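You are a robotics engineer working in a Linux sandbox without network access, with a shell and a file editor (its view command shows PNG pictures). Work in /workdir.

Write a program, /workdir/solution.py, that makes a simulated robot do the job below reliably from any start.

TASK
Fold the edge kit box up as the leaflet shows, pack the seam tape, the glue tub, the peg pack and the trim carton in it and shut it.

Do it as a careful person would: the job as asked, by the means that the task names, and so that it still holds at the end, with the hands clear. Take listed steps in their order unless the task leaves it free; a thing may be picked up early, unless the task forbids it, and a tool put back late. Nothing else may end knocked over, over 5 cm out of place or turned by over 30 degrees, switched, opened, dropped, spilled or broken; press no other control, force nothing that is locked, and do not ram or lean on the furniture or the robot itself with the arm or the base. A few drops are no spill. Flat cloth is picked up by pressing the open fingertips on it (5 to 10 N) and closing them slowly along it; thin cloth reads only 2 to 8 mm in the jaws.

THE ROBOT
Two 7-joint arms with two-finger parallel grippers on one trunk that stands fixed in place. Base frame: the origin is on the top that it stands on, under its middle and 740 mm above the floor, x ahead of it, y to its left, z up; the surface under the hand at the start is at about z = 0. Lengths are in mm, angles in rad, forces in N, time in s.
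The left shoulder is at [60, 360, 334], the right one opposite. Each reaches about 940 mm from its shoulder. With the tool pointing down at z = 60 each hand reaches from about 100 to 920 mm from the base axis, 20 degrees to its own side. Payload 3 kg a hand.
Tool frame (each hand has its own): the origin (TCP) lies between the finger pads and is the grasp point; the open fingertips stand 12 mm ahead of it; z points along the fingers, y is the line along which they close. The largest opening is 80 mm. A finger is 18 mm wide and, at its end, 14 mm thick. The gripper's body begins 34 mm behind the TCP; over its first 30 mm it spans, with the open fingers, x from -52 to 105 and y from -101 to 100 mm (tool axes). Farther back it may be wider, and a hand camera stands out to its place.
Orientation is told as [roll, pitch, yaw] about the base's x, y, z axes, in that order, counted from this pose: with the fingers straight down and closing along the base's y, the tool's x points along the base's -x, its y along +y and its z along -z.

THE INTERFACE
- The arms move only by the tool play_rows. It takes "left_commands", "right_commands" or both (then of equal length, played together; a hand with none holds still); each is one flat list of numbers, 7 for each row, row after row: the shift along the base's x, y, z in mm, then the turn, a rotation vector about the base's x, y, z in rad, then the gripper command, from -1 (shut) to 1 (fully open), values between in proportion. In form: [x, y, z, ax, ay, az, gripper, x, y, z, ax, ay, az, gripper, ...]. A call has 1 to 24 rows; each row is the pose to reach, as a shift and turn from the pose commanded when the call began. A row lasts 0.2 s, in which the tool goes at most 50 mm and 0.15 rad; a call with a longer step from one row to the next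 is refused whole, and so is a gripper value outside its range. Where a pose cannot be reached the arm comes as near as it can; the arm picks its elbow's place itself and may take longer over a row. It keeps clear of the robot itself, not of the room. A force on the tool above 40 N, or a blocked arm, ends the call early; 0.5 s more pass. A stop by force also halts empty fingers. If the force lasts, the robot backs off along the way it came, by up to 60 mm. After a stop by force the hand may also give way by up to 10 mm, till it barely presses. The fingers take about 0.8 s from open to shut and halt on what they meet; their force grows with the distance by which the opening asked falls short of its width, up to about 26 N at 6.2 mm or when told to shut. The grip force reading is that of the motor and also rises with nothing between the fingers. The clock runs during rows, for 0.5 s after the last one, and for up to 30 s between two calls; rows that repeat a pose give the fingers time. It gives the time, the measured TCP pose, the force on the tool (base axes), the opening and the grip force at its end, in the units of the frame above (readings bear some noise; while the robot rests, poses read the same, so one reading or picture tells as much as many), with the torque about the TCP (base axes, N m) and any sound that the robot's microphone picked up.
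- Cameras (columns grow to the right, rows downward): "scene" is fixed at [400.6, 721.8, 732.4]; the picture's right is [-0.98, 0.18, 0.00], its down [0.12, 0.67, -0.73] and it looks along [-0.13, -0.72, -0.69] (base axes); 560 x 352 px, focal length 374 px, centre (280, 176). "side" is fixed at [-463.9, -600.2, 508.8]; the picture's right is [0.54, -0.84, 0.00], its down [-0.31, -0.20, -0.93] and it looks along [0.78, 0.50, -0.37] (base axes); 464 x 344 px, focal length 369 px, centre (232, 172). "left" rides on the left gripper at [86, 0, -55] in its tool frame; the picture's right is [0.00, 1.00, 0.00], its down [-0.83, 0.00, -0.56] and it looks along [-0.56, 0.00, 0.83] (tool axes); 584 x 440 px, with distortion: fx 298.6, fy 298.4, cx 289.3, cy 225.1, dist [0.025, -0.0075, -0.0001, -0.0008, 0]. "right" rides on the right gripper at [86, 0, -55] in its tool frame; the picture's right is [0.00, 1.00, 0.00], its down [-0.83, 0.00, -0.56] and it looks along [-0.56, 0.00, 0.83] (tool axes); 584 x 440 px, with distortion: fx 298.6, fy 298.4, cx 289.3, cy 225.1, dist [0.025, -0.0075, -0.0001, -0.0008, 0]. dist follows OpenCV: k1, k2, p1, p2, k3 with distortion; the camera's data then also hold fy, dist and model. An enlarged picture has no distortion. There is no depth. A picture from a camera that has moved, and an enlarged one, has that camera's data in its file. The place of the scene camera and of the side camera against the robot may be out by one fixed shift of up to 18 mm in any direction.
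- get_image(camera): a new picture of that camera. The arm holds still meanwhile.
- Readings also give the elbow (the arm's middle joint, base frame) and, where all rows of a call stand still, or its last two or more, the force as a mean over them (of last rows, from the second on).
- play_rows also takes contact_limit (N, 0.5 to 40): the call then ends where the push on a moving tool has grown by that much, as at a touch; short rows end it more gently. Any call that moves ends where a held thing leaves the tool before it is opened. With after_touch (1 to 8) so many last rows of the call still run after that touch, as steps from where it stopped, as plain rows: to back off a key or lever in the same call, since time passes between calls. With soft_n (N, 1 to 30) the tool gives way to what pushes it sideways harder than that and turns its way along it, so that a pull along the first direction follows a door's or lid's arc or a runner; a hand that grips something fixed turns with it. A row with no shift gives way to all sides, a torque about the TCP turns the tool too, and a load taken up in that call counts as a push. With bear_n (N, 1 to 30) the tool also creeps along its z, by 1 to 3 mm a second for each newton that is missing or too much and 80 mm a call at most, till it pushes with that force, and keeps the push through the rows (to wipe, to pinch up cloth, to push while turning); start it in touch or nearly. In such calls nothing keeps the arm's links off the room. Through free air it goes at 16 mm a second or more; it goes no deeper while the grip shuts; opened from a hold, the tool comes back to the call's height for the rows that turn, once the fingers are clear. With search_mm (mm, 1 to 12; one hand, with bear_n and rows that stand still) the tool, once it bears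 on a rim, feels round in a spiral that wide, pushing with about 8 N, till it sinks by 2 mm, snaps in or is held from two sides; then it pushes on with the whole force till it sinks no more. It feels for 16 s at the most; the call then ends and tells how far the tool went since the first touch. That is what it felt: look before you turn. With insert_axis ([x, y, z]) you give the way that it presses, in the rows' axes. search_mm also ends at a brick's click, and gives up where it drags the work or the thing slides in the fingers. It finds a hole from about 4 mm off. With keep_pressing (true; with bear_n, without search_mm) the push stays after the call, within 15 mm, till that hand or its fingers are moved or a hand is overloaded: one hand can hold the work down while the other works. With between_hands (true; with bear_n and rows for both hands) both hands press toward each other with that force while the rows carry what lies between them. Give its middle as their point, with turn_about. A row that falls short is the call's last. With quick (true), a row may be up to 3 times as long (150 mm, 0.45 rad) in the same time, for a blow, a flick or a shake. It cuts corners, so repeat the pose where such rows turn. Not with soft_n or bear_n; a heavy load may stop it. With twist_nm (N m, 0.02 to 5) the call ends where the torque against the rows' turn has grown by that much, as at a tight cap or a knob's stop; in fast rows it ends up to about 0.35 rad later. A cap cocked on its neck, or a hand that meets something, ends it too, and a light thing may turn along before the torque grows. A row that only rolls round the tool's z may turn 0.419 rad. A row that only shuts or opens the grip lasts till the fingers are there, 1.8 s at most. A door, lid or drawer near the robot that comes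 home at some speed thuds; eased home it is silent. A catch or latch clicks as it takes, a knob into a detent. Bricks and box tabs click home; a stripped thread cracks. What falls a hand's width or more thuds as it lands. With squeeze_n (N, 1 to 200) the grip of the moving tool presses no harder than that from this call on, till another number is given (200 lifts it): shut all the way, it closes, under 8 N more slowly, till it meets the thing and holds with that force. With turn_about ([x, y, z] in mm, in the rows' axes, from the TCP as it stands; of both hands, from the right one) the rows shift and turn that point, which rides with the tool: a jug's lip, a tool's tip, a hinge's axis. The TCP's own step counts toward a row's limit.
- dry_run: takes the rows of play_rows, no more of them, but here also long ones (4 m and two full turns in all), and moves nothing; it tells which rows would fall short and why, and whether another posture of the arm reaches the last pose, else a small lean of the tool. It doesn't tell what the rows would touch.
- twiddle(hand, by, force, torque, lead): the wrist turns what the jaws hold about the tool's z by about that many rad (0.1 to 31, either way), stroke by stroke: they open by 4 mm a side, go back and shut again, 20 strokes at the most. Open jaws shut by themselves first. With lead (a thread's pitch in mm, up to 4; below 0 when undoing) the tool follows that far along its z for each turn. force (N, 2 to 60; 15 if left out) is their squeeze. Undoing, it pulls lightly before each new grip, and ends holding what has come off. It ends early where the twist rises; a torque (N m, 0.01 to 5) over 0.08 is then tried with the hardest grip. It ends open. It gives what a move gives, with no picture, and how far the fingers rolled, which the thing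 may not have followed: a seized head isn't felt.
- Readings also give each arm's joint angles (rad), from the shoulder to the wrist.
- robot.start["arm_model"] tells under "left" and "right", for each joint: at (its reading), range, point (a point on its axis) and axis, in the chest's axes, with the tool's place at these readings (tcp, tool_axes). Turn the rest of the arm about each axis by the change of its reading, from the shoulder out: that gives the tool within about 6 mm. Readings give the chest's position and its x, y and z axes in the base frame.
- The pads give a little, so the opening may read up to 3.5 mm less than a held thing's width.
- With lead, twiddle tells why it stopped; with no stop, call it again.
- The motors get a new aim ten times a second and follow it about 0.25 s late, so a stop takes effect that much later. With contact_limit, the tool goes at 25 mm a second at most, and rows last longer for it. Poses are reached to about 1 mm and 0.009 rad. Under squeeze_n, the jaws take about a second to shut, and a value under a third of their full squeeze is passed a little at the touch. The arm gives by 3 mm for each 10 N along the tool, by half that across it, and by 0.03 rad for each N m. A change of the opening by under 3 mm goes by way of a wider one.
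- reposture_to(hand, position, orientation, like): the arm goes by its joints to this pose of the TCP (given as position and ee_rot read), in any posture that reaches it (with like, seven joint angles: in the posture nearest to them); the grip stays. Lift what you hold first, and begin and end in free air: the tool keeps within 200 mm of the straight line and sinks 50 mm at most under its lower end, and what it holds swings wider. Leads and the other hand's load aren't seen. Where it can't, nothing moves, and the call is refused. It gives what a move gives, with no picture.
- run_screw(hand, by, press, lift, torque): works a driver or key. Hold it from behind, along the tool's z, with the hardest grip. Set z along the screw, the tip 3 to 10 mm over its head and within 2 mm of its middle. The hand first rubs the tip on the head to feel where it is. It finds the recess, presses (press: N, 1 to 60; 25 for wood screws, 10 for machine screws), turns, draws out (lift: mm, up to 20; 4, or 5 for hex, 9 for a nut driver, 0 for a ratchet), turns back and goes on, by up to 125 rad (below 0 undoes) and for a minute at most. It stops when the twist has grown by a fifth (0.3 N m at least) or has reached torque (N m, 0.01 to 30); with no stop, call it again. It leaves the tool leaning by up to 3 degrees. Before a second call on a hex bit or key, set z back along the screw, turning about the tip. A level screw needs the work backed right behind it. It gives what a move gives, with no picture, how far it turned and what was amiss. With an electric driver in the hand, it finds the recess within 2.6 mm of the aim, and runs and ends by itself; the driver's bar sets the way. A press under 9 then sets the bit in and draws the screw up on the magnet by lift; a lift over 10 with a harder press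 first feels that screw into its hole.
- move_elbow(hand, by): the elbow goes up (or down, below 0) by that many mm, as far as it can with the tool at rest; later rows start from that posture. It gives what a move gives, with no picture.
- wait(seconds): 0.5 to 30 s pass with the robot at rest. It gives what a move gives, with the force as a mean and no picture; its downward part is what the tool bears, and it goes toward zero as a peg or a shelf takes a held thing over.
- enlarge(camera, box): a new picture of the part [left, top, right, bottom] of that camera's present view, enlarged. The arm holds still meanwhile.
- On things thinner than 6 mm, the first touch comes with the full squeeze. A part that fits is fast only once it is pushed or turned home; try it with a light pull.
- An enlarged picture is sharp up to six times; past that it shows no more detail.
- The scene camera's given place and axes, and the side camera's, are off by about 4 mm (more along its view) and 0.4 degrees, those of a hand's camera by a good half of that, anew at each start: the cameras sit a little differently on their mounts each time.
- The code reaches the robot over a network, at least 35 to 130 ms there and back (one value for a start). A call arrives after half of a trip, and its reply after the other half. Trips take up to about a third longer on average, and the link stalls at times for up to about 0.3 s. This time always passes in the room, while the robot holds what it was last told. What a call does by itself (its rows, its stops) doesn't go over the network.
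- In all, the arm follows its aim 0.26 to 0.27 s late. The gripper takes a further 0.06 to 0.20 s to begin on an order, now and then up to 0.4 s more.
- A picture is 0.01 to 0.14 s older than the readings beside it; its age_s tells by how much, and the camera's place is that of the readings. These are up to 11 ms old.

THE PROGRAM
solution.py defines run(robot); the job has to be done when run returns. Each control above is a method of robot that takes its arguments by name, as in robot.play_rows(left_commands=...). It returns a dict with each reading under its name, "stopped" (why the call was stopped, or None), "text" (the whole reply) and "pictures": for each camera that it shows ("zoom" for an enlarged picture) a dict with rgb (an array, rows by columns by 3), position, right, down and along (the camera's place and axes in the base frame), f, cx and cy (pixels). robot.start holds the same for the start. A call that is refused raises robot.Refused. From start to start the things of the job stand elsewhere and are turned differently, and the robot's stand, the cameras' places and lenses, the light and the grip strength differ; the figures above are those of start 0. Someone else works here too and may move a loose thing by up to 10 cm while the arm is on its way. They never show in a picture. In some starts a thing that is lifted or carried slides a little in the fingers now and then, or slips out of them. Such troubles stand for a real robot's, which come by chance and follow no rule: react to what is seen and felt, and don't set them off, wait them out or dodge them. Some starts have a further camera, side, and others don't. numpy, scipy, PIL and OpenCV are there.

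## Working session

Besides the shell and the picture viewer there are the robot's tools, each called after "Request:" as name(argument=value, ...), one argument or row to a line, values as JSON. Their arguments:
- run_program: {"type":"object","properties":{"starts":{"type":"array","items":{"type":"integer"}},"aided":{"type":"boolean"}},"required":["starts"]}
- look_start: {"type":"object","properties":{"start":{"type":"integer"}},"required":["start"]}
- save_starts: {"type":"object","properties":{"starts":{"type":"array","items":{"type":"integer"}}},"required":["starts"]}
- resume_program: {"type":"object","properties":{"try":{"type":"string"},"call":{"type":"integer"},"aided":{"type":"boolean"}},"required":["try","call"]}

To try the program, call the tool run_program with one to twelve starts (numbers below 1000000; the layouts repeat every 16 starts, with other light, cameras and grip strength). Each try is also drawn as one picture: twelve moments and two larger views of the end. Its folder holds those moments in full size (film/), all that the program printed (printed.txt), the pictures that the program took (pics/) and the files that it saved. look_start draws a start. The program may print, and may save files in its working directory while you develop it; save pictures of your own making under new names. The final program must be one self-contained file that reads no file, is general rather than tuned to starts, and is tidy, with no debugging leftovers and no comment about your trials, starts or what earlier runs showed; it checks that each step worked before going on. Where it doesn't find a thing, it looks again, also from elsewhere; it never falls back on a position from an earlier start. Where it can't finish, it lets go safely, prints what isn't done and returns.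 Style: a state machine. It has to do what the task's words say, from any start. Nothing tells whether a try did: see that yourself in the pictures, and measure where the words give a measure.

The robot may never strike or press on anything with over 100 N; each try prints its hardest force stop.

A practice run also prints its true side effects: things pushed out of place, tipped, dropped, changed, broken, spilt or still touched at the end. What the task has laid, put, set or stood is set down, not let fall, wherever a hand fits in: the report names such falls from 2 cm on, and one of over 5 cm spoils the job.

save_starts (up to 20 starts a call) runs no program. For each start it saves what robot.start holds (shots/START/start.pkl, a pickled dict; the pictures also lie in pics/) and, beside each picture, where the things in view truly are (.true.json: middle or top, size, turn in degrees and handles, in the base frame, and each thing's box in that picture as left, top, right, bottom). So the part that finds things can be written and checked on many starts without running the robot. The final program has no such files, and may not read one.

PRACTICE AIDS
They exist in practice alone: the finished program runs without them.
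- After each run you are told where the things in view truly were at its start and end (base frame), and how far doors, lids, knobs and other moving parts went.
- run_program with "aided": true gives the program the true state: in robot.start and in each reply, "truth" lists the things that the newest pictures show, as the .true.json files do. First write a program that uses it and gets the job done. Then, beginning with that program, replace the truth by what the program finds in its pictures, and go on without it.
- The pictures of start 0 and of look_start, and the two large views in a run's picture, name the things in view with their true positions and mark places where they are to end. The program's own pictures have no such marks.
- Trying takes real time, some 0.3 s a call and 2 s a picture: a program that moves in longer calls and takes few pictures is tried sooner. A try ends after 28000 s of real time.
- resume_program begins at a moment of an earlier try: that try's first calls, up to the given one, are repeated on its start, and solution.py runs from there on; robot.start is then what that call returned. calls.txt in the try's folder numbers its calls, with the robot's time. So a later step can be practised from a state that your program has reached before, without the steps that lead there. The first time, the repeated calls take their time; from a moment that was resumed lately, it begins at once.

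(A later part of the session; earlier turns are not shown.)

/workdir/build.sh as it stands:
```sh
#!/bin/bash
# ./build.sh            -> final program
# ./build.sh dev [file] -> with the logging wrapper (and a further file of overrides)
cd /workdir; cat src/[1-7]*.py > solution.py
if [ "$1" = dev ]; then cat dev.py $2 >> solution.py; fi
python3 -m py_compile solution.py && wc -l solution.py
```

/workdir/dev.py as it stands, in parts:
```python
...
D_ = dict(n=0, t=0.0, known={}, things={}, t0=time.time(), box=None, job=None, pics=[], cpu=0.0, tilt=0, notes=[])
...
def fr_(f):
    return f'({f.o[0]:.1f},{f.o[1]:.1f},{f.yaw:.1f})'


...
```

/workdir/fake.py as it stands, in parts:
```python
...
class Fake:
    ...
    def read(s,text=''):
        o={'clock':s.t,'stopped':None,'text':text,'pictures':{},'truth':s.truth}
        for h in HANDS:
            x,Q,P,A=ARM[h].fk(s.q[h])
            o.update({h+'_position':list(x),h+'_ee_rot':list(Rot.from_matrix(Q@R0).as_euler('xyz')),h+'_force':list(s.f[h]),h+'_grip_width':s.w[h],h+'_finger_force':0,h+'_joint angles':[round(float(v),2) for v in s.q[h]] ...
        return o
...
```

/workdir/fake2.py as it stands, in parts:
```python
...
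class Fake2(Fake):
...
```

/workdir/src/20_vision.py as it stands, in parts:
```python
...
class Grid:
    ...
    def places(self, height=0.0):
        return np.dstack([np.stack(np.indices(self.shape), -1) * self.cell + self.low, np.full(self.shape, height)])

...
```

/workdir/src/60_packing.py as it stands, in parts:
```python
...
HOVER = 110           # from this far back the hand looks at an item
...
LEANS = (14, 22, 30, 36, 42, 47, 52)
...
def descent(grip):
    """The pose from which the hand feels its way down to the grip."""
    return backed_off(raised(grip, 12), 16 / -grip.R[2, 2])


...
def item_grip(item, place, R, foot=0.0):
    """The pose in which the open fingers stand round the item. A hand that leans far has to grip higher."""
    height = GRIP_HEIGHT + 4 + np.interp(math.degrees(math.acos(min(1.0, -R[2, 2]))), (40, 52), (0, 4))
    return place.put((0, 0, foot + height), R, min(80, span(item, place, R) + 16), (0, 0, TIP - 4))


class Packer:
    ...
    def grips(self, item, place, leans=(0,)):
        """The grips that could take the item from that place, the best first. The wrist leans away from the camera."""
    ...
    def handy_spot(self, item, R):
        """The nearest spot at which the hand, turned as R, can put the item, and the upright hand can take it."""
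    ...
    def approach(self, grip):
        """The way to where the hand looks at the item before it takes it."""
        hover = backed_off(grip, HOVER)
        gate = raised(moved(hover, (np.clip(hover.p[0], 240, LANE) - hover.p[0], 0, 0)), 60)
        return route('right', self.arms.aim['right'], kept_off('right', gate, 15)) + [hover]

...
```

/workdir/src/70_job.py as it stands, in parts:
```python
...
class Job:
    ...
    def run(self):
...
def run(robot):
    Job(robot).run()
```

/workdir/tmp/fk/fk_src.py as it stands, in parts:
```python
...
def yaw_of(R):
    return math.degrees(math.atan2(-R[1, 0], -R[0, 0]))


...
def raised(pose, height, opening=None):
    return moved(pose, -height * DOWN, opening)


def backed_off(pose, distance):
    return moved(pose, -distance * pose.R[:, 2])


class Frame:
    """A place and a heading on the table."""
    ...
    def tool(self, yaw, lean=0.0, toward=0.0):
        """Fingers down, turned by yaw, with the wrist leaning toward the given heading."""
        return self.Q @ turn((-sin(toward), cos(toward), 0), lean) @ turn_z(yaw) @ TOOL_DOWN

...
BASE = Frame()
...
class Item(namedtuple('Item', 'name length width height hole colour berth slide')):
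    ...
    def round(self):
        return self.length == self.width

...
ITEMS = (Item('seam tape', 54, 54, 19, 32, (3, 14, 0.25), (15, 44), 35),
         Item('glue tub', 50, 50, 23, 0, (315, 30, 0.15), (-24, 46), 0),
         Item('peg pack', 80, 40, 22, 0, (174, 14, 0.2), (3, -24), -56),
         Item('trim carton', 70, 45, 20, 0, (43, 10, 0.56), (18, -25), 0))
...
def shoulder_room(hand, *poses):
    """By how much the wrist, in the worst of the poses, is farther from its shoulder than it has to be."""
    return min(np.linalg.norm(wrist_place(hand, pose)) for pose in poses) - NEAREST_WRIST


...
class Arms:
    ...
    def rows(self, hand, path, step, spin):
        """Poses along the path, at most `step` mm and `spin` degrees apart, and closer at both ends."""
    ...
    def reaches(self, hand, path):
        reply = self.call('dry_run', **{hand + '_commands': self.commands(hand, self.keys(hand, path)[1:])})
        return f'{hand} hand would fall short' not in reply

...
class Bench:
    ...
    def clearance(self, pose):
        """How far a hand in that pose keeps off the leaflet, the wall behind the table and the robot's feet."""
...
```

```bash
cd /workdir; cat src/50_folding*
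```

```text
# ---------------------------------------------------------------- folding

# The places of the box at which both hands reach what a step needs.
SIDE_AT = {'left': Frame(292, -25, 3), 'right': Frame(264, -48, 0)}
HALFWAY_AT = Frame(278, -150, 12)
EAR_AT = Frame(267, -52, 12)
FRONT_AT = Frame(273, -18, 27)
BACK_AT = Frame(278, -195, -6)
WING_AT = Frame(325, -100, 33)
PACK_AT = Frame(316, -60, -10)

SPRING_BACK = 0.58   # a crease comes to rest at this share of the angle that it was held at
SLOTS = (0, -75.2, 0)


class Rake:
    """Two open fingers side by side that lift a flat panel by its edge and fold it.

    In its frame the hinge runs along y and x points to the panel's edge. Finger 1 leads, on the side `lead`.
    """

    def __init__(self, frame, length, opening, lead, yaw=180):
        self.frame, self.length, self.opening, self.lead = frame, length, opening, lead
        self.upright = turn_z(yaw) @ TOOL_DOWN
        self.half = opening / 2 + FINGER_THICK

    def corner(self, finger):
        return self.upright.T @ (-FINGER_HALF, finger * self.lead * self.half, -TIP)

    def pose(self, finger, p, yaw=0.0, roll=0.0, lean=0.0):
        R = turn_z(yaw * self.lead) @ turn((1, 0, 0), roll * self.lead) @ turn((0, 1, 0), lean) @ self.upright
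        return self.frame.put(p, self.frame.Q @ R, self.opening, self.corner(finger))

    def where(self, finger, pose):
        return self.frame.local(pose.p + pose.R @ self.corner(finger))

    def against(self, angle, offset, most_lean):
        """The pose that holds the panel at that angle; the hinge lies `offset` farther out than was seen."""
        lean = np.interp(angle, (60, 138), (0, most_lean))
        overlap = np.interp(angle, (45, 85), (5, 10))
        edge = self.length * heading(angle) + CARD / 2 * heading(angle - 90)
        x, z = edge - overlap * heading(max(angle, 90 + lean) if angle > 90 + lean else 90 - lean)
        return self.pose(0, (x + offset, 0, z + CARD / 2), lean=lean)


def slot_grip(box, height, opening=None):
    return box.put(np.add(SLOTS, (0, 0, height)), box.tool(90, 35, 90), opening, FAR_EDGE)


def lid_point(wall, lid, along, flap=0.0, out=0.0):
    """y and z of a point on the outside of the lid, or of the flap if it lies `out` from the flap's hinge."""
    last = wall + lid + (flap if out else 0)
    return ((81.5, CARD / 2) + 49 * heading(wall) + along * heading(wall + lid) + out * heading(last)
            + CARD / 2 * heading(last - 90))


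def from_behind(box, x, place, lean, opening):
    """The left hand behind the lid with its fingers side by side and their front edge at that y and z."""
    return box.put((x, *place), box.tool(-90, lean, 90), opening, FAR_EDGE)


class Folder:
    """The steps that fold and shut the box."""

    def __init__(self, arms, bench):
        self.arms, self.bench = arms, bench

    # -- holding and carrying

    def hold_down(self, hand, x, y, R):
        box = self.bench.box
        self.arms.move(hand, box.put((x, y, 30), R, 0), box.put((x, y, 15), R))
        if not self.arms.move(hand, box.put((x, y, -5), R), contact_limit=3, step=2):
            raise Trouble('the holding hand finds nothing to press on')
        self.arms.bear(hand, 25, 4, keep_pressing=True)

    def side_grip(self, box, hand, side, lean, height=24.0, opening=0.0):
        y = -45 if hand == 'right' else 25
        return box.put((86.5 * SIDE[side], y, height), box.tool(90 * SIDE[hand], lean, -90 * SIDE[hand]), opening)

    def check_pinch(self, hand, what):
        if not 0.8 < self.arms.width(hand) < 5:
            raise Trouble(f'the {what} is not between the fingers')

    def hold_side(self, hand, side, lean):
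        box, slant = self.bench.box, 25 * cos(self.bench.angle(side + ' side'))
        grip = self.side_grip(box, hand, side, lean)
        astride = moved(grip, box.Q[:, 0] * SIDE[side] * slant, 36)
        self.arms.travel(**{hand: raised(astride, 60)})
        self.arms.move(hand, astride, step=15)
        self.arms.move(hand, *[grip] * 5, squeeze_n=FULL_SQUEEZE)
        self.check_pinch(hand, side + ' side')

    def carry(self, hand, side, lean, goal):
        self.arms.move(hand, self.side_grip(goal, hand, side, lean, 24.5), step=11, spin=2.3)
        self.check_pinch(hand, side + ' side')
        self.bench.box = goal

    def let_go(self, hand):
        self.arms.stay(hand, 3, 32)

    def carry_blank(self, hand, goal):
        """Carry the flat blank with a fingertip's edge in each of its two slots."""
        arms, box = self.arms, self.bench.box
        arms.travel(**{hand: slot_grip(box, 110, 80), OTHER[hand]: ASIDE[OTHER[hand]]})
        self.bench.glance()
        box = self.bench.box
        arms.settle(hand, slot_grip(box, 8), step=25)
        arms.move(hand, slot_grip(box, -3), contact_limit=3, step=1)
        arms.bear(hand, 4, 3)
        arms.stay(hand, 4, 0, squeeze_n=15)
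        if not 52 < arms.width(hand) < 62:
            raise Trouble('the fingers missed the slots')
        slots = box.point(SLOTS) * (0, 2 / 3, 0) + goal.point(SLOTS) * (1, 1 / 3, 0)
        straightened = Frame(*slots[:2], goal.yaw).child(0, -SLOTS[1])
        arms.move(hand, slot_grip(box, 3), step=2)
        arms.move(hand, slot_grip(straightened, 3), slot_grip(goal, 3), step=10, spin=2.3)
        arms.move(hand, slot_grip(goal, 1), step=2)
        arms.stay(hand, 3, 80)
        self.bench.box = goal
        self.bench.look()

    def bring(self, goal):
        """See to it that the box stands at the goal."""
        def is_within(distance, angle):
            return np.linalg.norm(bench.box.o - goal.o) < distance and abs(bench.box.yaw - goal.yaw) < angle

        bench = self.bench
        if is_within(9, 2.5):
            return bench.box
        if bench.angle('left side') < 60:
            if shoulder_room('right', slot_grip(bench.box, 110)) < -15:
                self.carry_blank('left', HALFWAY_AT)
            self.carry_blank('right', goal)
        else:
            if bench.angle('back wall') < 10:
                hand, side, leans = 'left', 'left', (15, 15)
                self.arms.travel(right=ASIDE['right'])
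            elif bench.clearance(self.side_grip(bench.box, 'right', 'right', 18)) > -5:
                hand, side, leans = 'right', 'right', (18, 18)
            else:
                hand, side, leans = 'right', 'left', (20, 2)
            self.hold_side(hand, side, leans[0])
            self.carry(hand, side, leans[1], goal)
            self.let_go(hand)
            bench.look()
        if not is_within(15, 4):
            raise Trouble('the box did not come along')
        return bench.box

    # -- creasing a flat panel

    def lift_edge(self, hand, rake, lifts):
        """Bear against the panel's cut edge and take it up by friction, one finger after the other.

        `lifts` lists the angle, force and pace of each stage. Gives how much farther out the edge lay than was seen.
        """
        arms, out, length, y = self.arms, rake.frame.Q[:, 0], rake.length, rake.lead * rake.half
        yaw, roll = math.degrees(2.7 / rake.half), math.degrees(2.3 / rake.half) - 0.5
        inward = (-out).tolist()
        arms.move(hand, rake.pose(1, (length + 6, y, 30), yaw), rake.pose(1, (length + 6, y, 7), yaw))
        arms.settle(hand, rake.pose(1, (length + 4, y, 1), yaw, -0.5), step=1.5)
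        if not arms.shift(hand, -11 * out, step=0.8, contact_limit=2.5):
            raise Trouble('the finger finds no edge')
        arms.stay(hand, 5, bear_n=8, insert_axis=inward)
        spot = rake.where(1, arms.pose(hand)) + (0, 0, 4.5)
        arms.move(hand, rake.pose(1, spot, yaw, roll), rake.pose(1, spot, 0, roll),
                  step=1, spin=48 / rake.half, bear_n=8, insert_axis=inward)
        spot = rake.where(-1, arms.pose(hand))
        arms.move(hand, rake.pose(-1, spot, -yaw, roll), step=1, spin=54 / rake.half, bear_n=8, insert_axis=inward)
        angle = math.degrees(4.5 / length)
        for goal, force, pace in lifts:
            arc = [length * (heading(a) - heading(angle)) for a in np.linspace(angle, goal, 5)[1:]]
            arms.move(hand, *[moved(arms.aim[hand], x * out - z * DOWN) for x, z in arc],
                      step=pace, bear_n=force, insert_axis=inward)
            angle = goal
            if force > 6.5 and arms.force(hand) @ out < 1.2:
                raise Trouble('the edge slipped off the finger')
        return rake.where(-1, arms.pose(hand))[0] - length * cos(angle - 2) - CARD / 2 * sin(angle)

    def crease(self, name, hand, rake, holder, top, lean, lifts=((14, 13, 1.2), (35, 13, 1.8))):
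        """Fold a panel over to the angle `top` and let it spring back, while the other hand holds the box down."""
        arms, bench = self.arms, self.bench
        x, y, R = holder
        arms.travel(**{OTHER[hand]: bench.box.put((x, y, 85), R, 0), hand: rake.pose(0, (rake.length + 10, 0, 70))})
        self.hold_down(OTHER[hand], x, y, R)
        bench.hoped = {name: SPRING_BACK * top}
        if bench.angle(name) < 10:
            start, offset = 45, self.lift_edge(hand, rake, lifts)
        else:
            start, offset = bench.angle(name), 0.0
            arms.move(hand, rake.against(start, 12, lean), step=10)
        if arms.move(hand, *[rake.against(a, offset, lean) for a in np.linspace(start, top, 20)], step=5, contact_limit=16):
            raise Trouble(f'the {name} does not give way')
        arms.wait(5.5)
        arms.move(hand, *[rake.against(a, offset, lean) for a in np.linspace(top, 0.44 * top, 6)], step=8)
        bench.look()

    def fold_side(self, side):
        box, s = self.bring(SIDE_AT[side]), SIDE[side]
        rake = Rake(box.child(86.5 * s, -12, 90 - 90 * s), 49, 54, -s, yaw=0)
        holder = (-45 * s, 35, box.tool(0, 10, 120) if s > 0 else box.tool(-180, 15, 50))
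        self.crease(side + ' side', 'right', rake, holder, 140, 22, ((14, 11, 1.3), (35, 12, 2)))
        self.bench.expect(side + ' side', 68, 100)

    def fold_flap(self):
        """Left well short of square, the flap will spring against the front wall and keep the lid down."""
        box = self.bring(BACK_AT)
        self.crease('flap', 'left', Rake(box.child(0, 283.4, 90), 40, 80, 1), (3, 165, box.tool(93, 14, -118)), 100, 20)
        self.bench.expect('flap', 40, 75)

    def fold_wing(self, side):
        box, s = self.bring(BACK_AT if side == 'left' else WING_AT), SIDE[side]
        rake = Rake(box.child(81.5 * s, 220, 90 - 90 * s), 40, 44, s)
        holder = (-45 * s, 164, box.tool(45, 10, -125) if s > 0 else box.tool(160, 7, 180))
        self.crease(side + ' wing', 'left', rake, holder, 156, 20 if s > 0 else 14)
        self.bench.expect(side + ' wing', 82, 102)

    # -- the ears

    def turn_ear(self, hand, side, top):
        """Sweep the ear at that hand's end of the side wall round to the angle `top` and let it spring back."""
        arms, box, sx, sy = self.arms, self.bench.box, SIDE[side], -SIDE[hand]

        def pose(angle, gap=0.0):
            along, normal = np.array([-sx * sin(angle), sy * cos(angle)]), np.array([sx * cos(angle), sy * sin(angle)])
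            radius = np.interp(angle, (0, 60, 90), (40, 44, 48)) if angle <= 90 else np.interp(angle, (90, 130), (35.7, 40))
            x, y = (86.5 * sx, 78.5 * sy) + radius * along + (CARD / 2 + gap) * normal
            R = box.tool(-90 * sy, np.interp(angle, (0, 100), (0, 20)), 90 * sy)
            R = turn((0, 1, 0), np.interp(angle, (0, 70), (8, 0)) * (sx < 0)) @ R
            return box.put((x, y, 30), R, 45, (-FINGER_HALF, sx * sy * (22.5 + FINGER_THICK * (angle > 90)), TIP))

        arms.travel(**{hand: raised(pose(0, 17), 55)})
        arms.move(hand, pose(0, 17), step=20)
        self.bench.hoped[f'{side} {"back" if sy > 0 else "front"} ear'] = SPRING_BACK * top
        arms.move(hand, *[pose(a) for a in np.linspace(0, top, 30)], step=6)
        arms.wait(4)
        arms.move(hand, *[pose(a) for a in np.linspace(top, 0.44 * top, 8)], step=10)
        arms.rise(100, [hand])

    def fold_front_ear(self, side):
        self.hold_side('left', side, 15)
        self.carry('left', side, 15, EAR_AT if side == 'right' else FRONT_AT)
        self.bench.glance()
        self.turn_ear('right', side, 140)
        self.let_go('left')
        self.bench.look()
        self.bench.expect(side + ' front ear', 60, 100)

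    def fold_back_ears(self):
        self.hold_side('right', 'right', 15)
        self.carry('right', 'right', 15, BACK_AT)
        self.bench.glance()
        for side in HANDS:
            self.turn_ear('left', side, 156)
        self.let_go('right')
        self.bench.look()
        for side in HANDS:
            self.bench.expect(side + ' back ear', 60, 100)

    # -- the front wall

    def roll_front(self, box):
        """Raise the front wall over the ears with one finger and roll the inner wall over into the box."""
        def raising(angle):
            turned = np.interp(angle, (45, 90), (0, 1))
            clearance = FINGER_HALF * cos(90 * turned) + FINGER_THICK / 2 * sin(90 * turned)
            y = -81.5 - offset - 104.5 * cos(angle) - CARD / 2 * sin(angle) - clearance
            z = CARD / 2 + 104.5 * sin(angle) - np.interp(angle, (30, 55), (5, 13))
            return box.put((46, y, z), box.tool(90 + 90 * turned, 10 * turned, -45), 80, (0, -40 - FINGER_THICK / 2, TIP))

        def rolling(angle):
            y, z = (-81.5 - offset, 50.5) + 7 * heading(90 - angle / 2) + 33 * heading(90 - angle) + 1.5 * heading(180 - angle)
            return box.put((46, y, z), box.tool(180, 10, -45), 80, (0, -40 - FINGER_THICK, TIP))

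        rake, holder = Rake(box.child(0, -81.5, -90), 105.5, 80, -1), box.tool(-180, 15, 90)
        self.arms.travel(left=box.put((-35, 52, 95), holder, 0), right=rake.pose(0, (113, 0, 70)))
        self.hold_down('left', -35, 52, holder)
        offset = self.lift_edge('right', rake, ((8, 7, 1.5), (19, 6, 2.2), (30, 4.5, 2.5)))
        self.arms.move('right', *[raising(a) for a in range(35, 91, 5)], step=7)
        self.arms.move('right', *[rolling(a) for a in np.linspace(10, 88, 9)], step=4)

    def lock_front(self, box):
        """Straddle both walls, pinch the inner one against the outer and press its tabs home into the slots."""
        def inner_pad(y, z, opening, lean=0.0):
            return box.put((46, y, z), box.tool(180, lean, -60), opening, (0, -opening / 2, TIP))

        arms = self.arms
        arms.move('right', *[inner_pad(-53 + 2 * u, 54 - 6 * u, 80 - 30 * u, 10) for u in np.linspace(0, 1, 7)[1:]],
                  step=1.5, squeeze_n=FULL_SQUEEZE)
        arms.move('right', inner_pad(-50, 38, 46, 6), step=2.5)
        arms.move('right', inner_pad(-54, 24, 36), step=2.5)
        arms.rise(45, ['left'])
        arms.move('right', inner_pad(-50, 8, 36), step=2.5)
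        arms.move('right', inner_pad(-58, 8, 26), step=2.5)
        arms.stay('right', 3, 0)
        for _ in range(10):
            if arms.width('right') > 9.8:
                arms.wait(1.5)
        if not 6 < arms.width('right') < 11:
            raise Trouble('the inner wall does not close up to the front wall')
        y = box.local(arms.tip('right'))[1] + 2
        arms.stay('right', 4, 28)
        arms.rise(85, ['right'])
        arms.move('right', *[box.put((30, y, z), box.tool(180), 0) for z in (75, 75, 75, 62)], step=10)
        arms.move('right', box.put((30, y, 45), box.tool(180)), contact_limit=3, step=2)
        for force in (6, 12, 20, 28):
            arms.bear('right', force, 6)
        if not 50 < arms.tip('right')[2] < 53:
            raise Trouble('the tabs are not in their slots')
        arms.rise(120, ['right'])
        arms.travel(right=HOME['right'])

    def fold_front(self):
        box = self.bring(FRONT_AT)
        self.bench.hoped = dict(TRAY)
        self.roll_front(box)
        self.lock_front(box)
        self.bench.folds.update(TRAY)
        self.bench.locked = set(TRAY)
        self.bench.look()

    # -- the back wall and the lid

    def lift_lid(self):
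        """Take the lid up off the table by its right wing, so that a finger gets behind it."""
        def grip(wall, lid, tilt, opening=0.0, off=0.0):
            y, z = lid_point(wall, lid, 120) + (33.5 + off) * heading(wall + lid + 90)
            return box.put((81.5, y, z), box.tool(-90, tilt, -90), opening, (0, 0, 0))

        arms, box = self.arms, self.bring(WING_AT)
        self.hold_side('right', 'left', 23)
        arms.travel(left=grip(0, 0, 9, 32, 55))
        arms.move('left', grip(0, 0, 9, 32), step=20)
        arms.stay('left', 5, 0, squeeze_n=14)
        self.check_pinch('left', 'wing')
        self.bench.hoped = {'back wall': 23.0, 'lid': 0.0}
        arms.move('left', *[grip(*stage) for stage in ((1, 6, 11), (4, 14, 14), (14, 20, 19))], step=6)
        arms.move('left', *[grip(*stage) for stage in ((28, 20, 22), (42, 20, 26), (54, 20, 30))], step=8)
        arms.wait(3)
        arms.move('left', *[grip(*stage) for stage in ((44, 16, 25), (32, 12, 18), (24, 8, 14))], step=8)
        self.let_go('left')
        arms.move('left', grip(24, 8, 14, 32, 60), step=20)
        self.let_go('right')
        self.bench.look()
        self.bench.expect('back wall', 12, 60)

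    def raise_lid(self):
        """Push the lid from behind till the back wall stands upright. Gives the way by which the left hand came."""
        def at_rim(wall, lid):
            return from_behind(box, np.interp(wall + lid, (30, 66), (-38, -10)),
                               lid_point(wall, lid, 153) - 16 * heading(70), 20, 60)

        def on_back(wall, lid, along, lean):
            return from_behind(box, -10, lid_point(wall, lid, along), lean, 60)

        box, wall, lid = self.bench.box, self.bench.angle('back wall'), self.bench.angle('lid')
        self.hold_side('right', 'right', 27)
        way = [at_rim(*stage) for stage in ((wall, lid), (31, 7), (40, 15), (48, 18)) if wall + lid <= sum(stage) < 70]
        way += [on_back(*stage) for stage in ((60, 20, 136, 22), (70, 22, 128, 22), (85, 22, 115, 22), (90, 25, 105, 24))
                if sum(stage[:2]) > wall + lid - 15]
        way.insert(0, moved(way[0], 25 * box.Q[:, 1]))
        self.arms.travel(left=moved(way[0], box.Q @ (0, 10, 90)))
        self.arms.move('left', way[0], step=25)
        self.arms.move('left', *way[1:], step=11)
        return way

    def raise_back_wall(self):
        self.bring(PACK_AT)
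        way = self.raise_lid()
        self.bench.hoped = {'back wall': 40.0, 'lid': 10.0}
        self.arms.wait(3)
        self.arms.move('left', *way[-2::-1], step=14)
        self.arms.rise(220, ['left'])
        self.let_go('right')
        self.bench.look()
        self.bench.expect('back wall', 25, 95)

    def shut_lid(self):
        """Swing the lid over, steer its flap in behind the front wall and press the lid down."""
        def at_front(place):
            return box.put((35, *place), box.tool(90, 33, -68), 0, FAR_EDGE)

        def on_flap(lid, flap):
            return at_front(lid_point(90, lid, 153, flap, 24))

        def on_lid(lid):
            return from_behind(box, -15, lid_point(90, lid, 94), 24, 50)

        def at_back(*place):
            return from_behind(box, -10, place, 22, 40)

        def on_top(y, z):
            return box.put((-15, y, z), box.tool(-90, 28, 90), 40)

        arms, bench, box = self.arms, self.bench, self.bring(PACK_AT)
        self.raise_lid()
        arms.move('left', on_lid(37), step=8)
        self.let_go('right')
        arms.move('right', box.put((86.5, -70, 72), box.tool(90, 28, -90)), at_front((-125, 110)), step=20)
        arms.move('left', on_lid(48), on_lid(58), on_lid(66), step=7)
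        bench.folds.update({'back wall': 90.0, 'lid': 65.0})
        bench.glance()
        box, flap = bench.box, bench.angle('flap')
        arms.move('right', moved(on_flap(67, flap + 4), box.Q @ (0, -8, 14)), step=20)
        arms.move('right', on_flap(67, flap + 4), step=4)
        arms.move('left', moved(arms.aim['left'], box.Q @ (0, 10, 20)), at_back(95, 90), at_back(92, 36), step=20)
        arms.move('left', at_back(83.5, 36), step=4)
        bench.hoped = {'back wall': 88.0, 'lid': 92.0, 'flap': 87.0}
        stages = ((69, 68), (70, 80), (70, 92), (70, 105), (74, 104), (77, 101))
        arms.move('right', *[on_flap(*stage) for stage in stages], step=2.5)
        arms.bear('right', 10, 4, keep_pressing=True)
        arms.move('left', at_back(100, 36), at_back(100, 100), on_top(18, 96), step=20)
        arms.move('left', on_top(12, 72), on_top(9, 56), step=3)
        arms.sync('right')
        arms.move('right', *[moved(arms.aim['right'], box.Q @ by) for by in ((0, -3, 6), (0, -50, 40))], step=6)
        arms.wait(3)
        arms.shift('left', -15 * DOWN, step=2)
        bench.look()
        if bench.angle('back wall') + bench.angle('lid') < 174:
            raise Trouble('the lid does not stay shut')
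```

```bash
cd /workdir; cat src/70_job* dev.py R.py tmp/d1.py tmp/o1.py
```

```text
# ---------------------------------------------------------------- the state machine

TRIES = 4


class Job:
    """Runs the states in turn. A state acts, checks what it did and raises Trouble if that is not right."""

    def __init__(self, robot):
        self.arms = Arms(robot)
        self.bench = Bench(self.arms)
        self.folder, self.packer = folder, packer = Folder(self.arms, self.bench), Packer(self.arms, self.bench)
        self.states = {
            'find everything': self.bench.survey,
            'clear the table': packer.clear_table,
            'fold up the left side': partial(folder.fold_side, 'left'),
            'fold up the right side': partial(folder.fold_side, 'right'),
            'turn in the right front ear': partial(folder.fold_front_ear, 'right'),
            'turn in the left front ear': partial(folder.fold_front_ear, 'left'),
            'roll and lock the front wall': folder.fold_front,
            'turn in the back ears': folder.fold_back_ears,
            'crease the flap': folder.fold_flap,
            'crease the left wing': partial(folder.fold_wing, 'left'),
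            'crease the right wing': partial(folder.fold_wing, 'right'),
            'lift the lid': folder.lift_lid,
            'raise the back wall': folder.raise_back_wall,
            **{'pack the ' + item.name: partial(self.pack, item) for item in ITEMS},
            'shut the lid': folder.shut_lid,
        }
        self.state = next(iter(self.states))

    def pack(self, item):
        self.folder.bring(PACK_AT)
        self.packer.pack(item)

    def let_go(self):
        """Set down what is held, open the fingers and draw the hands back."""
        arms = self.arms
        self.packer.put_aside()
        for hand in HANDS:
            arms.sync(hand)
            if arms.tip(hand)[2] < 170:
                if arms.aim[hand].opening == 0 and arms.width(hand) > 0.8:
                    arms.stay(hand, 3, min(80, arms.width(hand) + 20))
                clear = raised(arms.aim[hand], 12)
                arms.move(hand, clear, kept_off(hand, backed_off(clear, 30), 0), step=8)
        arms.rise(200)

    def recover(self):
        self.let_go()
        if self.state == 'find everything':
            return
        if self.state.startswith(('clear', 'pack')):
            self.bench.find_items(self.bench.tour(), [item for item in ITEMS if item not in self.packer.packed])
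        self.bench.look()

    def remaining(self):
        names = list(self.states)
        return names[names.index(self.state):]

    def run(self):
        failures = 0
        while self.state:
            try:
                if failures:
                    self.recover()
                self.states[self.state]()
            except Trouble as trouble:
                failures += 1
                print(f'Could not {self.state}: {trouble}.')
                if failures == TRIES:
                    return self.give_up()
            else:
                self.state, failures = next(iter(self.remaining()[1:]), None), 0
        print('The box is folded, packed and shut.')

    def give_up(self):
        try:
            self.let_go()
        except Trouble as trouble:
            print(f'Could not draw the hands back: {trouble}.')
        print('Not done: ' + ', '.join(self.remaining()) + '.')


def run(robot):
    Job(robot).run()


# ================================================================ development logging (not part of the final program)
import pickle, time, sys, base64, zlib, traceback
np.set_printoptions(precision=1, suppress=True, linewidth=220)
D_ = dict(n=0, t=0.0, known={}, things={}, t0=time.time(), box=None, job=None, pics=[], cpu=0.0, tilt=0, notes=[])
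LOG_ = open('log.txt', 'w')
RENAME_ = {'lid flap': 'flap', 'left lid wing': 'left wing', 'right lid wing': 'right wing'}
RESUME_ = None
STOP_AT_ = None


def log(*a):
    print(*a, file=LOG_, flush=True)


def ab_(n):
    return 'LID' if n == 'lid' else 'FL' if n == 'flap' else ''.join(w[0] for w in n.split()).upper()


def v_(v, d=1):
    return '(' + ','.join(f'{x:.{d}f}' for x in v) + ')'


def fr_(f):
    return f'({f.o[0]:.1f},{f.o[1]:.1f},{f.yaw:.1f})'


def remember_(reply):
    truth = reply.get('truth') or []
    changed = {}
    for x in truth:
        if 'now' in x:
            n = RENAME_.get(x['name'][13:], x['name'][13:])
            if abs(D_['known'].get(n, 0) - x['now']) >= 1:
                changed[n] = x['now']
            D_['known'][n] = x['now']
        elif 'centre' in x:
            D_['things'][x['name']] = x
    b = [x for x in truth if x['name'] == 'edge kit box']
    if b:
        box = Frame(*b[0]['centre'][:2], b[0]['yaw'])
        D_['tilt'] = b[0]['tilt']
        C = {'right side': (111, 0), 'left side': (-111, 0), 'front wall': (0, -106), 'back wall': (0, 106), 'lid': (0, 207),
             'wall top': (0, -134), 'flap': (0, 303.4)}
        T = panel_frames(D_['known'])
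        a, w = [(0, 0)], [b[0]['centre'][:2]]
        for x in truth:
            n = RENAME_.get(x['name'][13:], x['name'][13:])
            if n in C:
                a.append((T[n][0] @ [*C[n], 1.5] + T[n][1])[:2]); w.append(x['centre'][:2])
        if len(a) > 3:
            a, w = np.array(a, float), np.array(w, float)
            a0, w0 = a - a.mean(0), w - w.mean(0)
            yaw = math.degrees(math.atan2((a0[:, 0] * w0[:, 1] - a0[:, 1] * w0[:, 0]).sum(), (a0 * w0).sum()))
            box = Frame(*(w.mean(0) - turn_z(yaw)[:2, :2] @ a.mean(0)), yaw)
        D_['box'] = box
    return changed


HB_ = {'body': ((0, 0, -67), (20, 102, 33)), 'mid': ((0, 0, -72), (31, 55, 28)), 'small': ((-40, 0, -61), (12, 18, 19)),
       'cam': ((90, 0, -62), (15, 18, 18)), 'brk': ((50, 0, -76), (30, 8, 12))}


def hand_sdf_(P, pose):
    L = (P - pose.p) @ pose.R
    o = {}
    for n, (c, h) in HB_.items():
        q = np.abs(L - c) - h
        o[n] = (np.linalg.norm(np.maximum(q, 0), axis=1) + np.minimum(q.max(1), 0)).min()
    o['wrist'] = (np.linalg.norm(L - np.c_[np.zeros((len(L), 2)), np.clip(L[:, 2], -225, -135)], axis=1) - 46).min()
    n = min(o, key=o.get)
    return o[n], n


def hp_():
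    o = []
    for c, h in HB_.values():
        G = np.array(np.meshgrid(*[np.linspace(-v, v, max(2, int(v / 6) + 1)) for v in h])).reshape(3, -1).T
        o.append(G[(np.abs(np.abs(G) - h) < 1e-6).sum(1) >= 2] + c)
    o.append([(46 * math.cos(a), 46 * math.sin(a), z) for a in np.arange(0, 6.28, 0.4) for z in range(-260, -100, 25)])
    return np.vstack(o)


HP_ = hp_()


def where_():
    f, names = sys._getframe(2), []
    while f:
        c = f.f_code
        s = f.f_locals.get('self')
        if isinstance(s, (Folder, Packer, Bench, Job)) and c.co_name not in ('run',) and not c.co_name.endswith('_'):
            names.append(f'{c.co_name}:{f.f_lineno - c.co_firstlineno}')
        f = f.f_back
    return '<'.join(names[:2])


plain_call_ = Arms.call


def call_(self, control, **arguments):
    at = where_()
    try:
        reply = plain_call_(self, control, **arguments)
    except Trouble as e:
        log(D_['n'], at, 'REFUSED', str(e)[:300])
        raise
    D_['n'] += 1
    D_['t'] = reply.get('clock', D_['t'])
    changed = remember_(reply)
    angles = ' '.join(f'{ab_(k)}={v:.0f}' for k, v in changed.items())
    if control == 'dry_run':
        log(D_['n'], at, 'dry', [(k, str(v)[:160]) for k, v in reply.items() if 'short' in k])
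    elif control == 'get_image':
        D_['pics'].append((D_['n'], arguments['camera']))
        if angles:
            log(D_['n'], at, 'img |', angles)
    else:
        X = D_['box'] or (D_['job'].bench.box if D_['job'] else None) or BASE
        in_base = 'lower' in at and 'pack' not in at or any(w in at for w in ('take', 'park', 'fetch', 'tour', 'set_down', 'withdraw'))
        F = BASE if in_base else X
        s, poses = '', {}
        for h in HANDS:
            R = Rotation.from_euler('xyz', reply[h + '_ee_rot']).as_matrix() @ TOOL_DOWN
            poses[h] = Pose(np.array(reply[h + '_position'], float), R)
            force = np.array(reply.get(h + '_mean force', reply[h + '_force']), float)
            if h + '_commands' in arguments or arguments.get('hand') == h or np.linalg.norm(force) > 1.8:
                s += f' {h[0].upper()}{v_(F.local(poses[h].p + 12 * R[:, 2]))}'
                s += f' F{v_(force @ F.Q)}' if np.linalg.norm(force) > 1.0 else ''
                s += f' w{reply[h + "_grip_width"]:.1f}'
        for h, o in (HANDS, HANDS[::-1]):
            d, n = hand_sdf_(HP_ @ poses[o].R.T + poses[o].p, poses[h])
            if d < 10:
                s += f' !{h}.{n}-hand {d:.0f}'
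        text, stop = reply['text'], reply['stopped']
        for h in HANDS:
            q = np.array(reply[h + '_joint angles'])
            lo, hi = np.array(self.robot.start['arm_model'][h]['range']).T if 'arm_model' in self.robot.start else (-9, 9)
            if (np.minimum(q - lo, hi - q) < 0.03).any() or 'out of reach' in text:
                s += f' q{h[0]}' + v_(q, 2)
        notes = [m for m in re.findall(r'heard: [^\n]*|out of reach[^\n]{0,80}|leant on[^\n]{0,60}', text)]
        if stop:
            notes.append('touch' if 'as much as was asked' in stop else 'STOP ' + stop[:150])
        b = D_['box']
        log(D_['n'], f't{D_["t"]:.0f}', at, control if control != 'play_rows' else '', s, '|', angles,
            (fr_(b) + (f' tilt{D_["tilt"]}' if D_['tilt'] else '')) if b and not in_base else '', *notes)
    return reply


Arms.call = call_
plain_find_ = Bench.find_box
plain_fit_ = fit_box


def fit_box(*a, **k):
    D_['fit'] = plain_fit_(*a, **k)
    return D_['fit']


def compare_(bench, tag):
    T, f = D_['box'], D_['fit']
    s = f'  FIT {tag} {fr_(f.box)} n{f.matched} {f.share:.2f}'
    if T:
        s += f' err{v_([*T.local(f.box.o)[:2], f.box.yaw - T.yaw])}'
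    s += ' ' + ' '.join(f'{ab_(k)}={v:.0f}/{D_["known"].get(k, 0):.0f}' for k, v in f.folds.items() if k not in bench.locked)
    log(s)


def find_box_(self, views):
    before = dict(box=(*self.box.o[:2], self.box.yaw), folds=dict(self.folds), hoped=dict(self.hoped), locked=set(self.locked),
                  seats={h: s.copy() for h, s in self.seats.items()}, pics=D_['pics'][-len(views):], known=dict(D_['known']),
                  true=D_['box'] and (*D_['box'].o[:2], D_['box'].yaw), at=where_())
    t = time.process_time()
    ok = plain_find_(self, views)
    compare_(self, f'{"ok" if ok else "FAILED"} {time.process_time() - t:.1f}s')
    D_.setdefault('looks', []).append(before)
    pickle.dump(D_['looks'], open('looks.pkl', 'wb'))
    return ok


Bench.find_box = find_box_
plain_fit_item_ = fit_item


def fit_item(view, item, near, foot=0.0, **k):
    score, place = plain_fit_item_(view, item, near, foot, **k)
    x = D_['things'].get(item.name)
    s = f'  SPOT {item.name} {score:.2f} {fr_(place)} moved{v_((place.o - near.o)[:2])}'
    if x:
        s += f' err{v_(place.o[:2] - x["centre"][:2])} {0 if item.round else wrap(place.yaw - x["yaw"], 0, 180):.0f} z{x["foot_top_z"]} tilt{x["tilt"]}'
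    if foot:
        s += f' inbox{v_(D_["job"].bench.box.local(place.o)[:2])}'
    log(s, 'pic', D_['pics'][-1:])
    return score, place


def snapshot_(job):
    b, p = job.bench, job.packer
    fr = lambda f: f and (*map(float, f.o[:2]), float(f.yaw))
    return dict(n=D_['n'], t=D_['t'], state=job.state, box=fr(b.box), folds={k: float(v) for k, v in b.folds.items()},
                hoped={k: float(v) for k, v in b.hoped.items()},
                locked=sorted(b.locked), places={i.name: fr(f) for i, f in b.places.items()},
                bare=None if b.bare is None else np.packbits(b.bare).tobytes(), leaflet=fr(b.leaflet),
                wall=b.wall and float(b.wall), seats={h: s.tolist() for h, s in b.seats.items()},
                packed=[i.name for i in p.packed], known=dict(D_['known']), tours=b.tours)


def restore_(job, s):
    b, p, I = job.bench, job.packer, {i.name: i for i in ITEMS}
    job.state, b.box, b.folds, b.hoped, b.locked = s['state'], Frame(*s['box']), s['folds'], s['hoped'], set(s['locked'])
    b.places = {I[n]: Frame(*f) for n, f in s['places'].items()}
    b.bare = np.unpackbits(np.frombuffer(s['bare'], np.uint8))[:TABLE.shape[0] * TABLE.shape[1]].reshape(TABLE.shape).copy()
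    b.leaflet, b.wall, b.tours = Frame(*s['leaflet']), s['wall'], s['tours']
    b.seats = {h: np.array(v) for h, v in s['seats'].items()}
    p.packed = [I[n] for n in s['packed']]
    D_['known'].update(s['known'])
    D_['n'] += s['n']


class Quit_(Exception):
    pass


def run(robot):
    if RESUME_:
        robot.start = {**robot.start, **robot.wait(seconds=0.5)}
        D_['n'] += 1
    job = D_['job'] = Job(robot)
    remember_(robot.start)
    if RESUME_:
        restore_(job, pickle.loads(zlib.decompress(base64.b64decode(RESUME_))))
    snaps = []

    def wrapped(name, state):
        def step_():
            if name == STOP_AT_:
                raise Quit_
            snaps.append(snapshot_(job))
            pickle.dump(snaps, open('snaps.pkl', 'wb'))
            log(f'=== {name} | call {D_["n"]} t{D_["t"]:.0f} real {time.time() - D_["t0"]:.0f}')
            try:
                state()
            except Trouble as e:
                log(f'*** TROUBLE in {name}: {e}')
                raise
            if name == 'find everything':
                compare_(job.bench, 'survey')
                log('  leaflet', fr_(job.bench.leaflet), 'wall', job.bench.wall, *[f'{i.name}{fr_(f)}' for i, f in job.bench.places.items()])
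        return step_

    job.states = {name: wrapped(name, state) for name, state in job.states.items()}
    plain_recover = job.recover

    def recover_():
        try:
            plain_recover()
        except Trouble as e:
            log(f'*** TROUBLE in recovery: {e}')
            raise

    job.recover = recover_
    try:
        job.run()
    except Quit_:
        pass
    except Exception:
        log('*** CRASH', traceback.format_exc())
        print(traceback.format_exc()[-600:])
    log(f'=== END state={job.state} call {D_["n"]} t{D_["t"]:.0f} real {time.time() - D_["t0"]:.0f}')
"""R.py RUN START 'state name' [occurrence] [extra override lines...] : build a dev program that resumes there"""
import sys,pickle,zlib,base64,subprocess
run,start,state=sys.argv[1:4]; k=int(sys.argv[4]) if len(sys.argv)>4 else 0
s=[x for x in pickle.load(open(f'/workdir/runs/{run}_start{start}/snaps.pkl','rb')) if x['state']==state][k]
open('/workdir/tmp/o2.py','w').write(f"TRIES = 2\nRESUME_ = {base64.b64encode(zlib.compress(pickle.dumps(s)))!r}\n"+'\n'.join(sys.argv[5:])+'\n')
subprocess.run(['/workdir/build.sh','dev','tmp/o2.py']); print('call',s['n'],'t',s['t'])
import sys,os; sys.path.insert(0,'/workdir')
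exec(open('/workdir/fake2.py').read().split("if __name__")[0])
STOP_AT_='clear the table'
r=Fake2(10); r.wall=664; r.show=0; run(r); job=D_['job']; P=job.packer; B=job.bench
for it,f in zip(ITEMS[1:],((432,-308),(508,-292),(484,-204))): B.places[it]=Frame(*f,90)
it=ITEMS[0]; g=P.drag_goal(it); print(g and fr_(g))
pl=B.places[it]
for yaw in range(-30,121,15):
    row=[]
    for lean in (5,12,22,30,36,42):
        press=item_press(it,pl,BASE.tool(yaw,lean,yaw)); last=item_press(it,g,press.R)
        row.append('/'.join(f'{v:4.0f}' for v in (shoulder_room('right',backed_off(press,HOVER),raised(press,10)),B.clearance(raised(press,10)),B.clearance(backed_off(press,HOVER)))))
    print(yaw,' | '.join(row))
for p in P.presses(it,pl,g):
    path=P.approach(p)+[raised(p,10),p,moved(p,g.o-pl.o)]
    print(round(yaw_of(p.R)),np.round([B.clearance(x) for x in P.arms.rows('right',path,40,15)]),P.arms.reaches('right',path))
TRIES = 2
```

```bash
cd /workdir; cat > tmp/d1.py <<'E'
import sys,os; sys.path.insert(0,'/workdir')
exec(open('/workdir/fake2.py').read().split("if __name__")[0])
STOP_AT_='clear the table'
r=Fake2(3); r.show=0; run(r); job=D_['job']; P=job.packer; B=job.bench
for it,f in zip((ITEMS[0],ITEMS[1],ITEMS[3]),((432,-308),(508,-292),(484,-204))): B.places[it]=Frame(*f,90)
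it=ITEMS[2]
pl=B.places[it]; print(fr_(pl))
for yaw in pl.yaw+np.array([0,180]):
    for lean in (0,8,14,18,22,26,30,36,42):
        g=item_grip(it,pl,BASE.tool(yaw,lean,yaw))
        print(round(yaw),lean,[round(v) for v in (shoulder_room('right',g,raised(g,32)),shoulder_room('right',backed_off(g,HOVER)),shoulder_room('right',backed_off(g,70)),B.clearance(g),B.clearance(raised(g,32)),B.clearance(backed_off(g,HOVER)),B.clearance(backed_off(g,70)))])
for g in P.grips(it,pl,LEANS):
    path=P.approach(g)+[descent(g),g]
    print(round(yaw_of(g.R)),np.round([B.clearance(x) for x in P.arms.rows('right',path,40,15)]),P.arms.reaches('right',path), P.handy_spot(it,g.R))
E
python3 tmp/d1.py; sed -n 1,200p fake2.py
```

```text
      ^^^^^^^^^^^^^^^^^^^^^^^^^^^^^^^^^^^^^^^^^^^^^^^^^^^^^^^^^^^^^^^^^^^^^^^^^^^^^^^^^^
  File "/workdir/tmp/fk/fk_src.py", line 1657, in call_
    reply = plain_call_(self, control, **arguments)
  File "/workdir/tmp/fk/fk_src.py", line 512, in call
    return getattr(self.robot, control)(**arguments)
           ~~~~~~~~~~~~~~~~~~~~~~~~~~~~^^^^^^^^^^^^^
  File "<string>", line 65, in play_rows
  File "/workdir/fake.py", line 40, in play_rows
    if i%2 or i==n-1: s.note()
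                      ~~~~~~^^
  File "<string>", line 44, in note
AttributeError: 'Fake2' object has no attribute 'wall'

"""Kinematic dry run of the whole program: python errors, reach, arm gaps, clearances."""
import sys,glob,json,re,math,pickle,os
import numpy as np
sys.path.insert(0,'/workdir')
import armsim
from fake import Fake,HANDS as H2,R0
from kin import ARM
from scipy.spatial.transform import Rotation as Rot
os.makedirs('/workdir/tmp/fk',exist_ok=True); os.chdir('/workdir/tmp/fk')
parts=sorted(glob.glob('/workdir/src/[1-7]*.py'))
src=''.join((open(p).read() if '30_' in p or '70_' in p else open(p).read().replace('raise Trouble(','fake_warn(')) for p in parts)+open('/workdir/dev.py').read()
open('fk_src.py','w').write(src)
WARN=[]
def fake_warn(m):
    if re.search('between the fingers|missed|close up|not in their slots',m): return
    print('   WARN',m)
    if 'no room' in m or 'does not get at' in m: raise Trouble(m)
exec(compile(src,'/workdir/tmp/fk/fk_src.py','exec'))
def truth(n):
    T={}
    for f in glob.glob(f'/workdir/shots/{n}/pics/*.true.json'):
        d=json.load(open(f))
        for x in d if isinstance(d,list) else d['things']: T[x['name']]=x
    return T
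class Fake2(Fake):
    def __init__(s,n):
        super().__init__(n); s.T=truth(n); s.marks={}; s.start['truth']=[]
    def mark(s,key,d,limit,what=''):
        if d<limit:
            k=(re.sub(r':\d+','',s.at)+'|'+D_['job'].state,key)
            if k not in s.marks or d<s.marks[k][0]: s.marks[k]=(d,what,s.at)
    def note(s):
        if s.at.startswith('tour:4'): return
        g=armsim.gap(s.q['left'],s.q['right']); s.mark('arms',g[0],-19,'/'.join(g[1:]))
        P={h:Pose(*ARM[h].fk(s.q[h])[:2]) for h in H2}
        lf=s.T['box leaflet']; LF=Frame(*lf['centre'][:2],wrap(lf['yaw']+90,0,180))
        for h,o in(H2,H2[::-1]):
            pts=HP_@P[h].R.T+P[h].p
            if np.linalg.norm(P[h].p-P[o].p)<330:
                d,n=hand_sdf_(pts,P[o]); s.mark('hands',d,8,f'{o}.{n}')
            pts=np.vstack([pts,[P[h].p+P[h].R@(x,y*(s.w[h]/2+t),z) for x in(-9,9) for y in(-1,1) for t,z in((12,12),(26,-20))]])
            x,y,z=LF.local(pts).T
            d=np.maximum(np.maximum(np.abs(y)-210,(np.abs(x)-96*(1-z/265))*0.94),z-265).min(); s.mark('leaflet',d,12,h)
            s.mark('wall',s.wall-pts[:,0].max(),5,h)
            for *c,r,hh in ROBOT_FEET: s.mark('feet',np.maximum(np.linalg.norm(pts[:,:2]-c,axis=1)-r,pts[:,2]-hh).min(),3,h+str(c))
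            for n,(a,b,r) in armsim.capsules(h,s.q[h]).items():
                s.mark('mast-arm',armsim.segd(a,b,np.array([0,0.,100]),np.array([-160,0.,700]))-r-16,5,h+'.'+n)
                if n in('fore','bulge','l6','l67','elbow'):
                    x,y,z=LF.local(np.linspace(a,b,5)).T
                    s.mark('leaflet-arm',np.maximum(np.maximum(np.abs(y)-210,(np.abs(x)-96*(1-z/265))*0.94),z-265).min()-r,8,h+'.'+n)
            job=D_['job']
            if job and job.bench.box is not None:
                for it,pl in job.bench.places.items():
                    if it in job.packer.packed or re.search('take|lower|set_down|park|fetch|release|pack|slide|convey',s.at): continue
                    L=pl.local(pts); q=np.abs(L-(0,0,it.height/2))-(it.length/2,it.width/2,it.height/2)
                    s.mark('item',np.linalg.norm(np.maximum(q,0),axis=1).min(),10,h+' '+it.name)
    def play_rows(s,**kw):
        s.at=where_(); touch=re.match('hold_down|lift_edge|carry_blank|lock_front|lower:3',s.at)
        for h in H2:
            c=kw.get(h+'_commands')
            if c:
                c=np.array(c).reshape(-1,7); Rs=Rot.from_rotvec(np.vstack([np.zeros(3),c[:,3:6]]))
                assert (Rs[1:]*Rs[:-1].inv()).magnitude().max()<=0.15, s.at
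        if 'contact_limit' in kw and not touch: kw.pop('contact_limit')
        s.err=0; o=super().play_rows(**kw); s.mark('reach',-s.err,-1)
        if o['stopped']: o['stopped']='changed by as much as was asked'
        return o
    def reposture_to(s,**kw): s.at=where_(); return super().reposture_to(**kw)
    def dry_run(s,**kw):
        (k,c),=kw.items(); h=k.split('_')[0]; c=np.array(c).reshape(-1,7); q=s.q[h].copy(); p0,Ra=s.p[h],s.R[h]; o={'text':''}
        for row in c:
            p1=s.p[h]+row[:3]; Rb=Rot.from_rotvec(row[3:6]).as_matrix()@s.R[h]; w=Rot.from_matrix(Rb@Ra.T).as_rotvec()
            for u in np.linspace(0,1,9)[1:]: q,e=armsim.track(h,q,p0+u*(p1-p0),Rot.from_rotvec(u*w).as_matrix()@Ra)
            if e>1.5: o[h+' hand would fall short']=e
            p0,Ra=p1,Rb
        return o
    def get_image(s,camera): return {'pictures':{camera:None}}
def survey(self):
    self.tour(); r=self.arms.robot; T=r.T; b=T['edge kit box']; self.box=Frame(*b['centre'][:2],b['yaw'])
    lf=T['box leaflet']; self.leaflet=Frame(*lf['centre'][:2],wrap(lf['yaw']+90,0,180)); self.wall=r.wall
    for it in ITEMS: self.places[it]=Frame(*T[it.name]['centre'][:2],0 if it.round else wrap(T[it.name]['yaw'],0,180))
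    P=TABLE.places(); bare=(P[...,0]<r.wall)&(P[...,1]<600)
    bolt=[x for n,x in T.items() if n not in[i.name for i in ITEMS] and 'edge kit' not in n and 'leaflet' not in n and 'size' in x]
    ob=[Frame(*x['centre'][:2],x['yaw']).point([(*p,0) for p in rectangle(-x['size'][0]/2,x['size'][0]/2,-x['size'][1]/2,x['size'][1]/2)]) for x in bolt]
    if r.show: print([(x['name'],x['centre'],x['size'],x['yaw']) for x in bolt])
    edge=min([x['centre'][1]-85 for x in bolt if x['centre'][1]<-300 and x['size'][0]*x['size'][1]>40000] or [-860]); bare&=P[...,1]>edge
    ob+=[self.leaflet.point([(*p,0) for p in LEAFLET])]+[Frame(60,y).point([(*p,0) for p in circle(85)]) for y in(360,-360)]
    self.bare=np.uint8(bare)&(1-TABLE.draw(*ob))
    D_['fit']=Fit(self.box,{},0,0)
def find_box(self,views): self.folds={**self.folds,**self.hoped}; self.hoped={}; return True
Bench.survey=survey; Bench.find_box=find_box; Bench.view=lambda self,h:None; Packer.spot=lambda self,*a:True; Packer.check_held=lambda s:None; Bench.find_items=lambda *a:None
if __name__=='__main__':
    STOP_AT_=os.environ.get('STOP')
    for n in map(int,sys.argv[1:]):
        r=Fake2(n); r.wall=664 if n in(4,8,10) else 712; r.show=os.environ.get('SHOW'); D_['job']=None; print('## layout',n); run(r)
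        job=D_['job']; print('   t',round(r.t),*[f'{i.name}{fr_(f)}' for i,f in job.bench.places.items()])
        for (at,key),(d,what,full) in r.marks.items(): print(f'   {key} {d:.0f} {what} @ {full} |{at.split("|")[1]}')Traceback (most recent call last):
  File "/workdir/tmp/d1.py", line 7, in <module>
    pl=B.places[it]; print(fr_(pl))
       ~~~~~~~~^^^^
KeyError: Item(name='peg pack', length=80, width=40, height=22, hole=0, colour=(174, 14, 0.2), berth=(3, -24), slide=-56)
```

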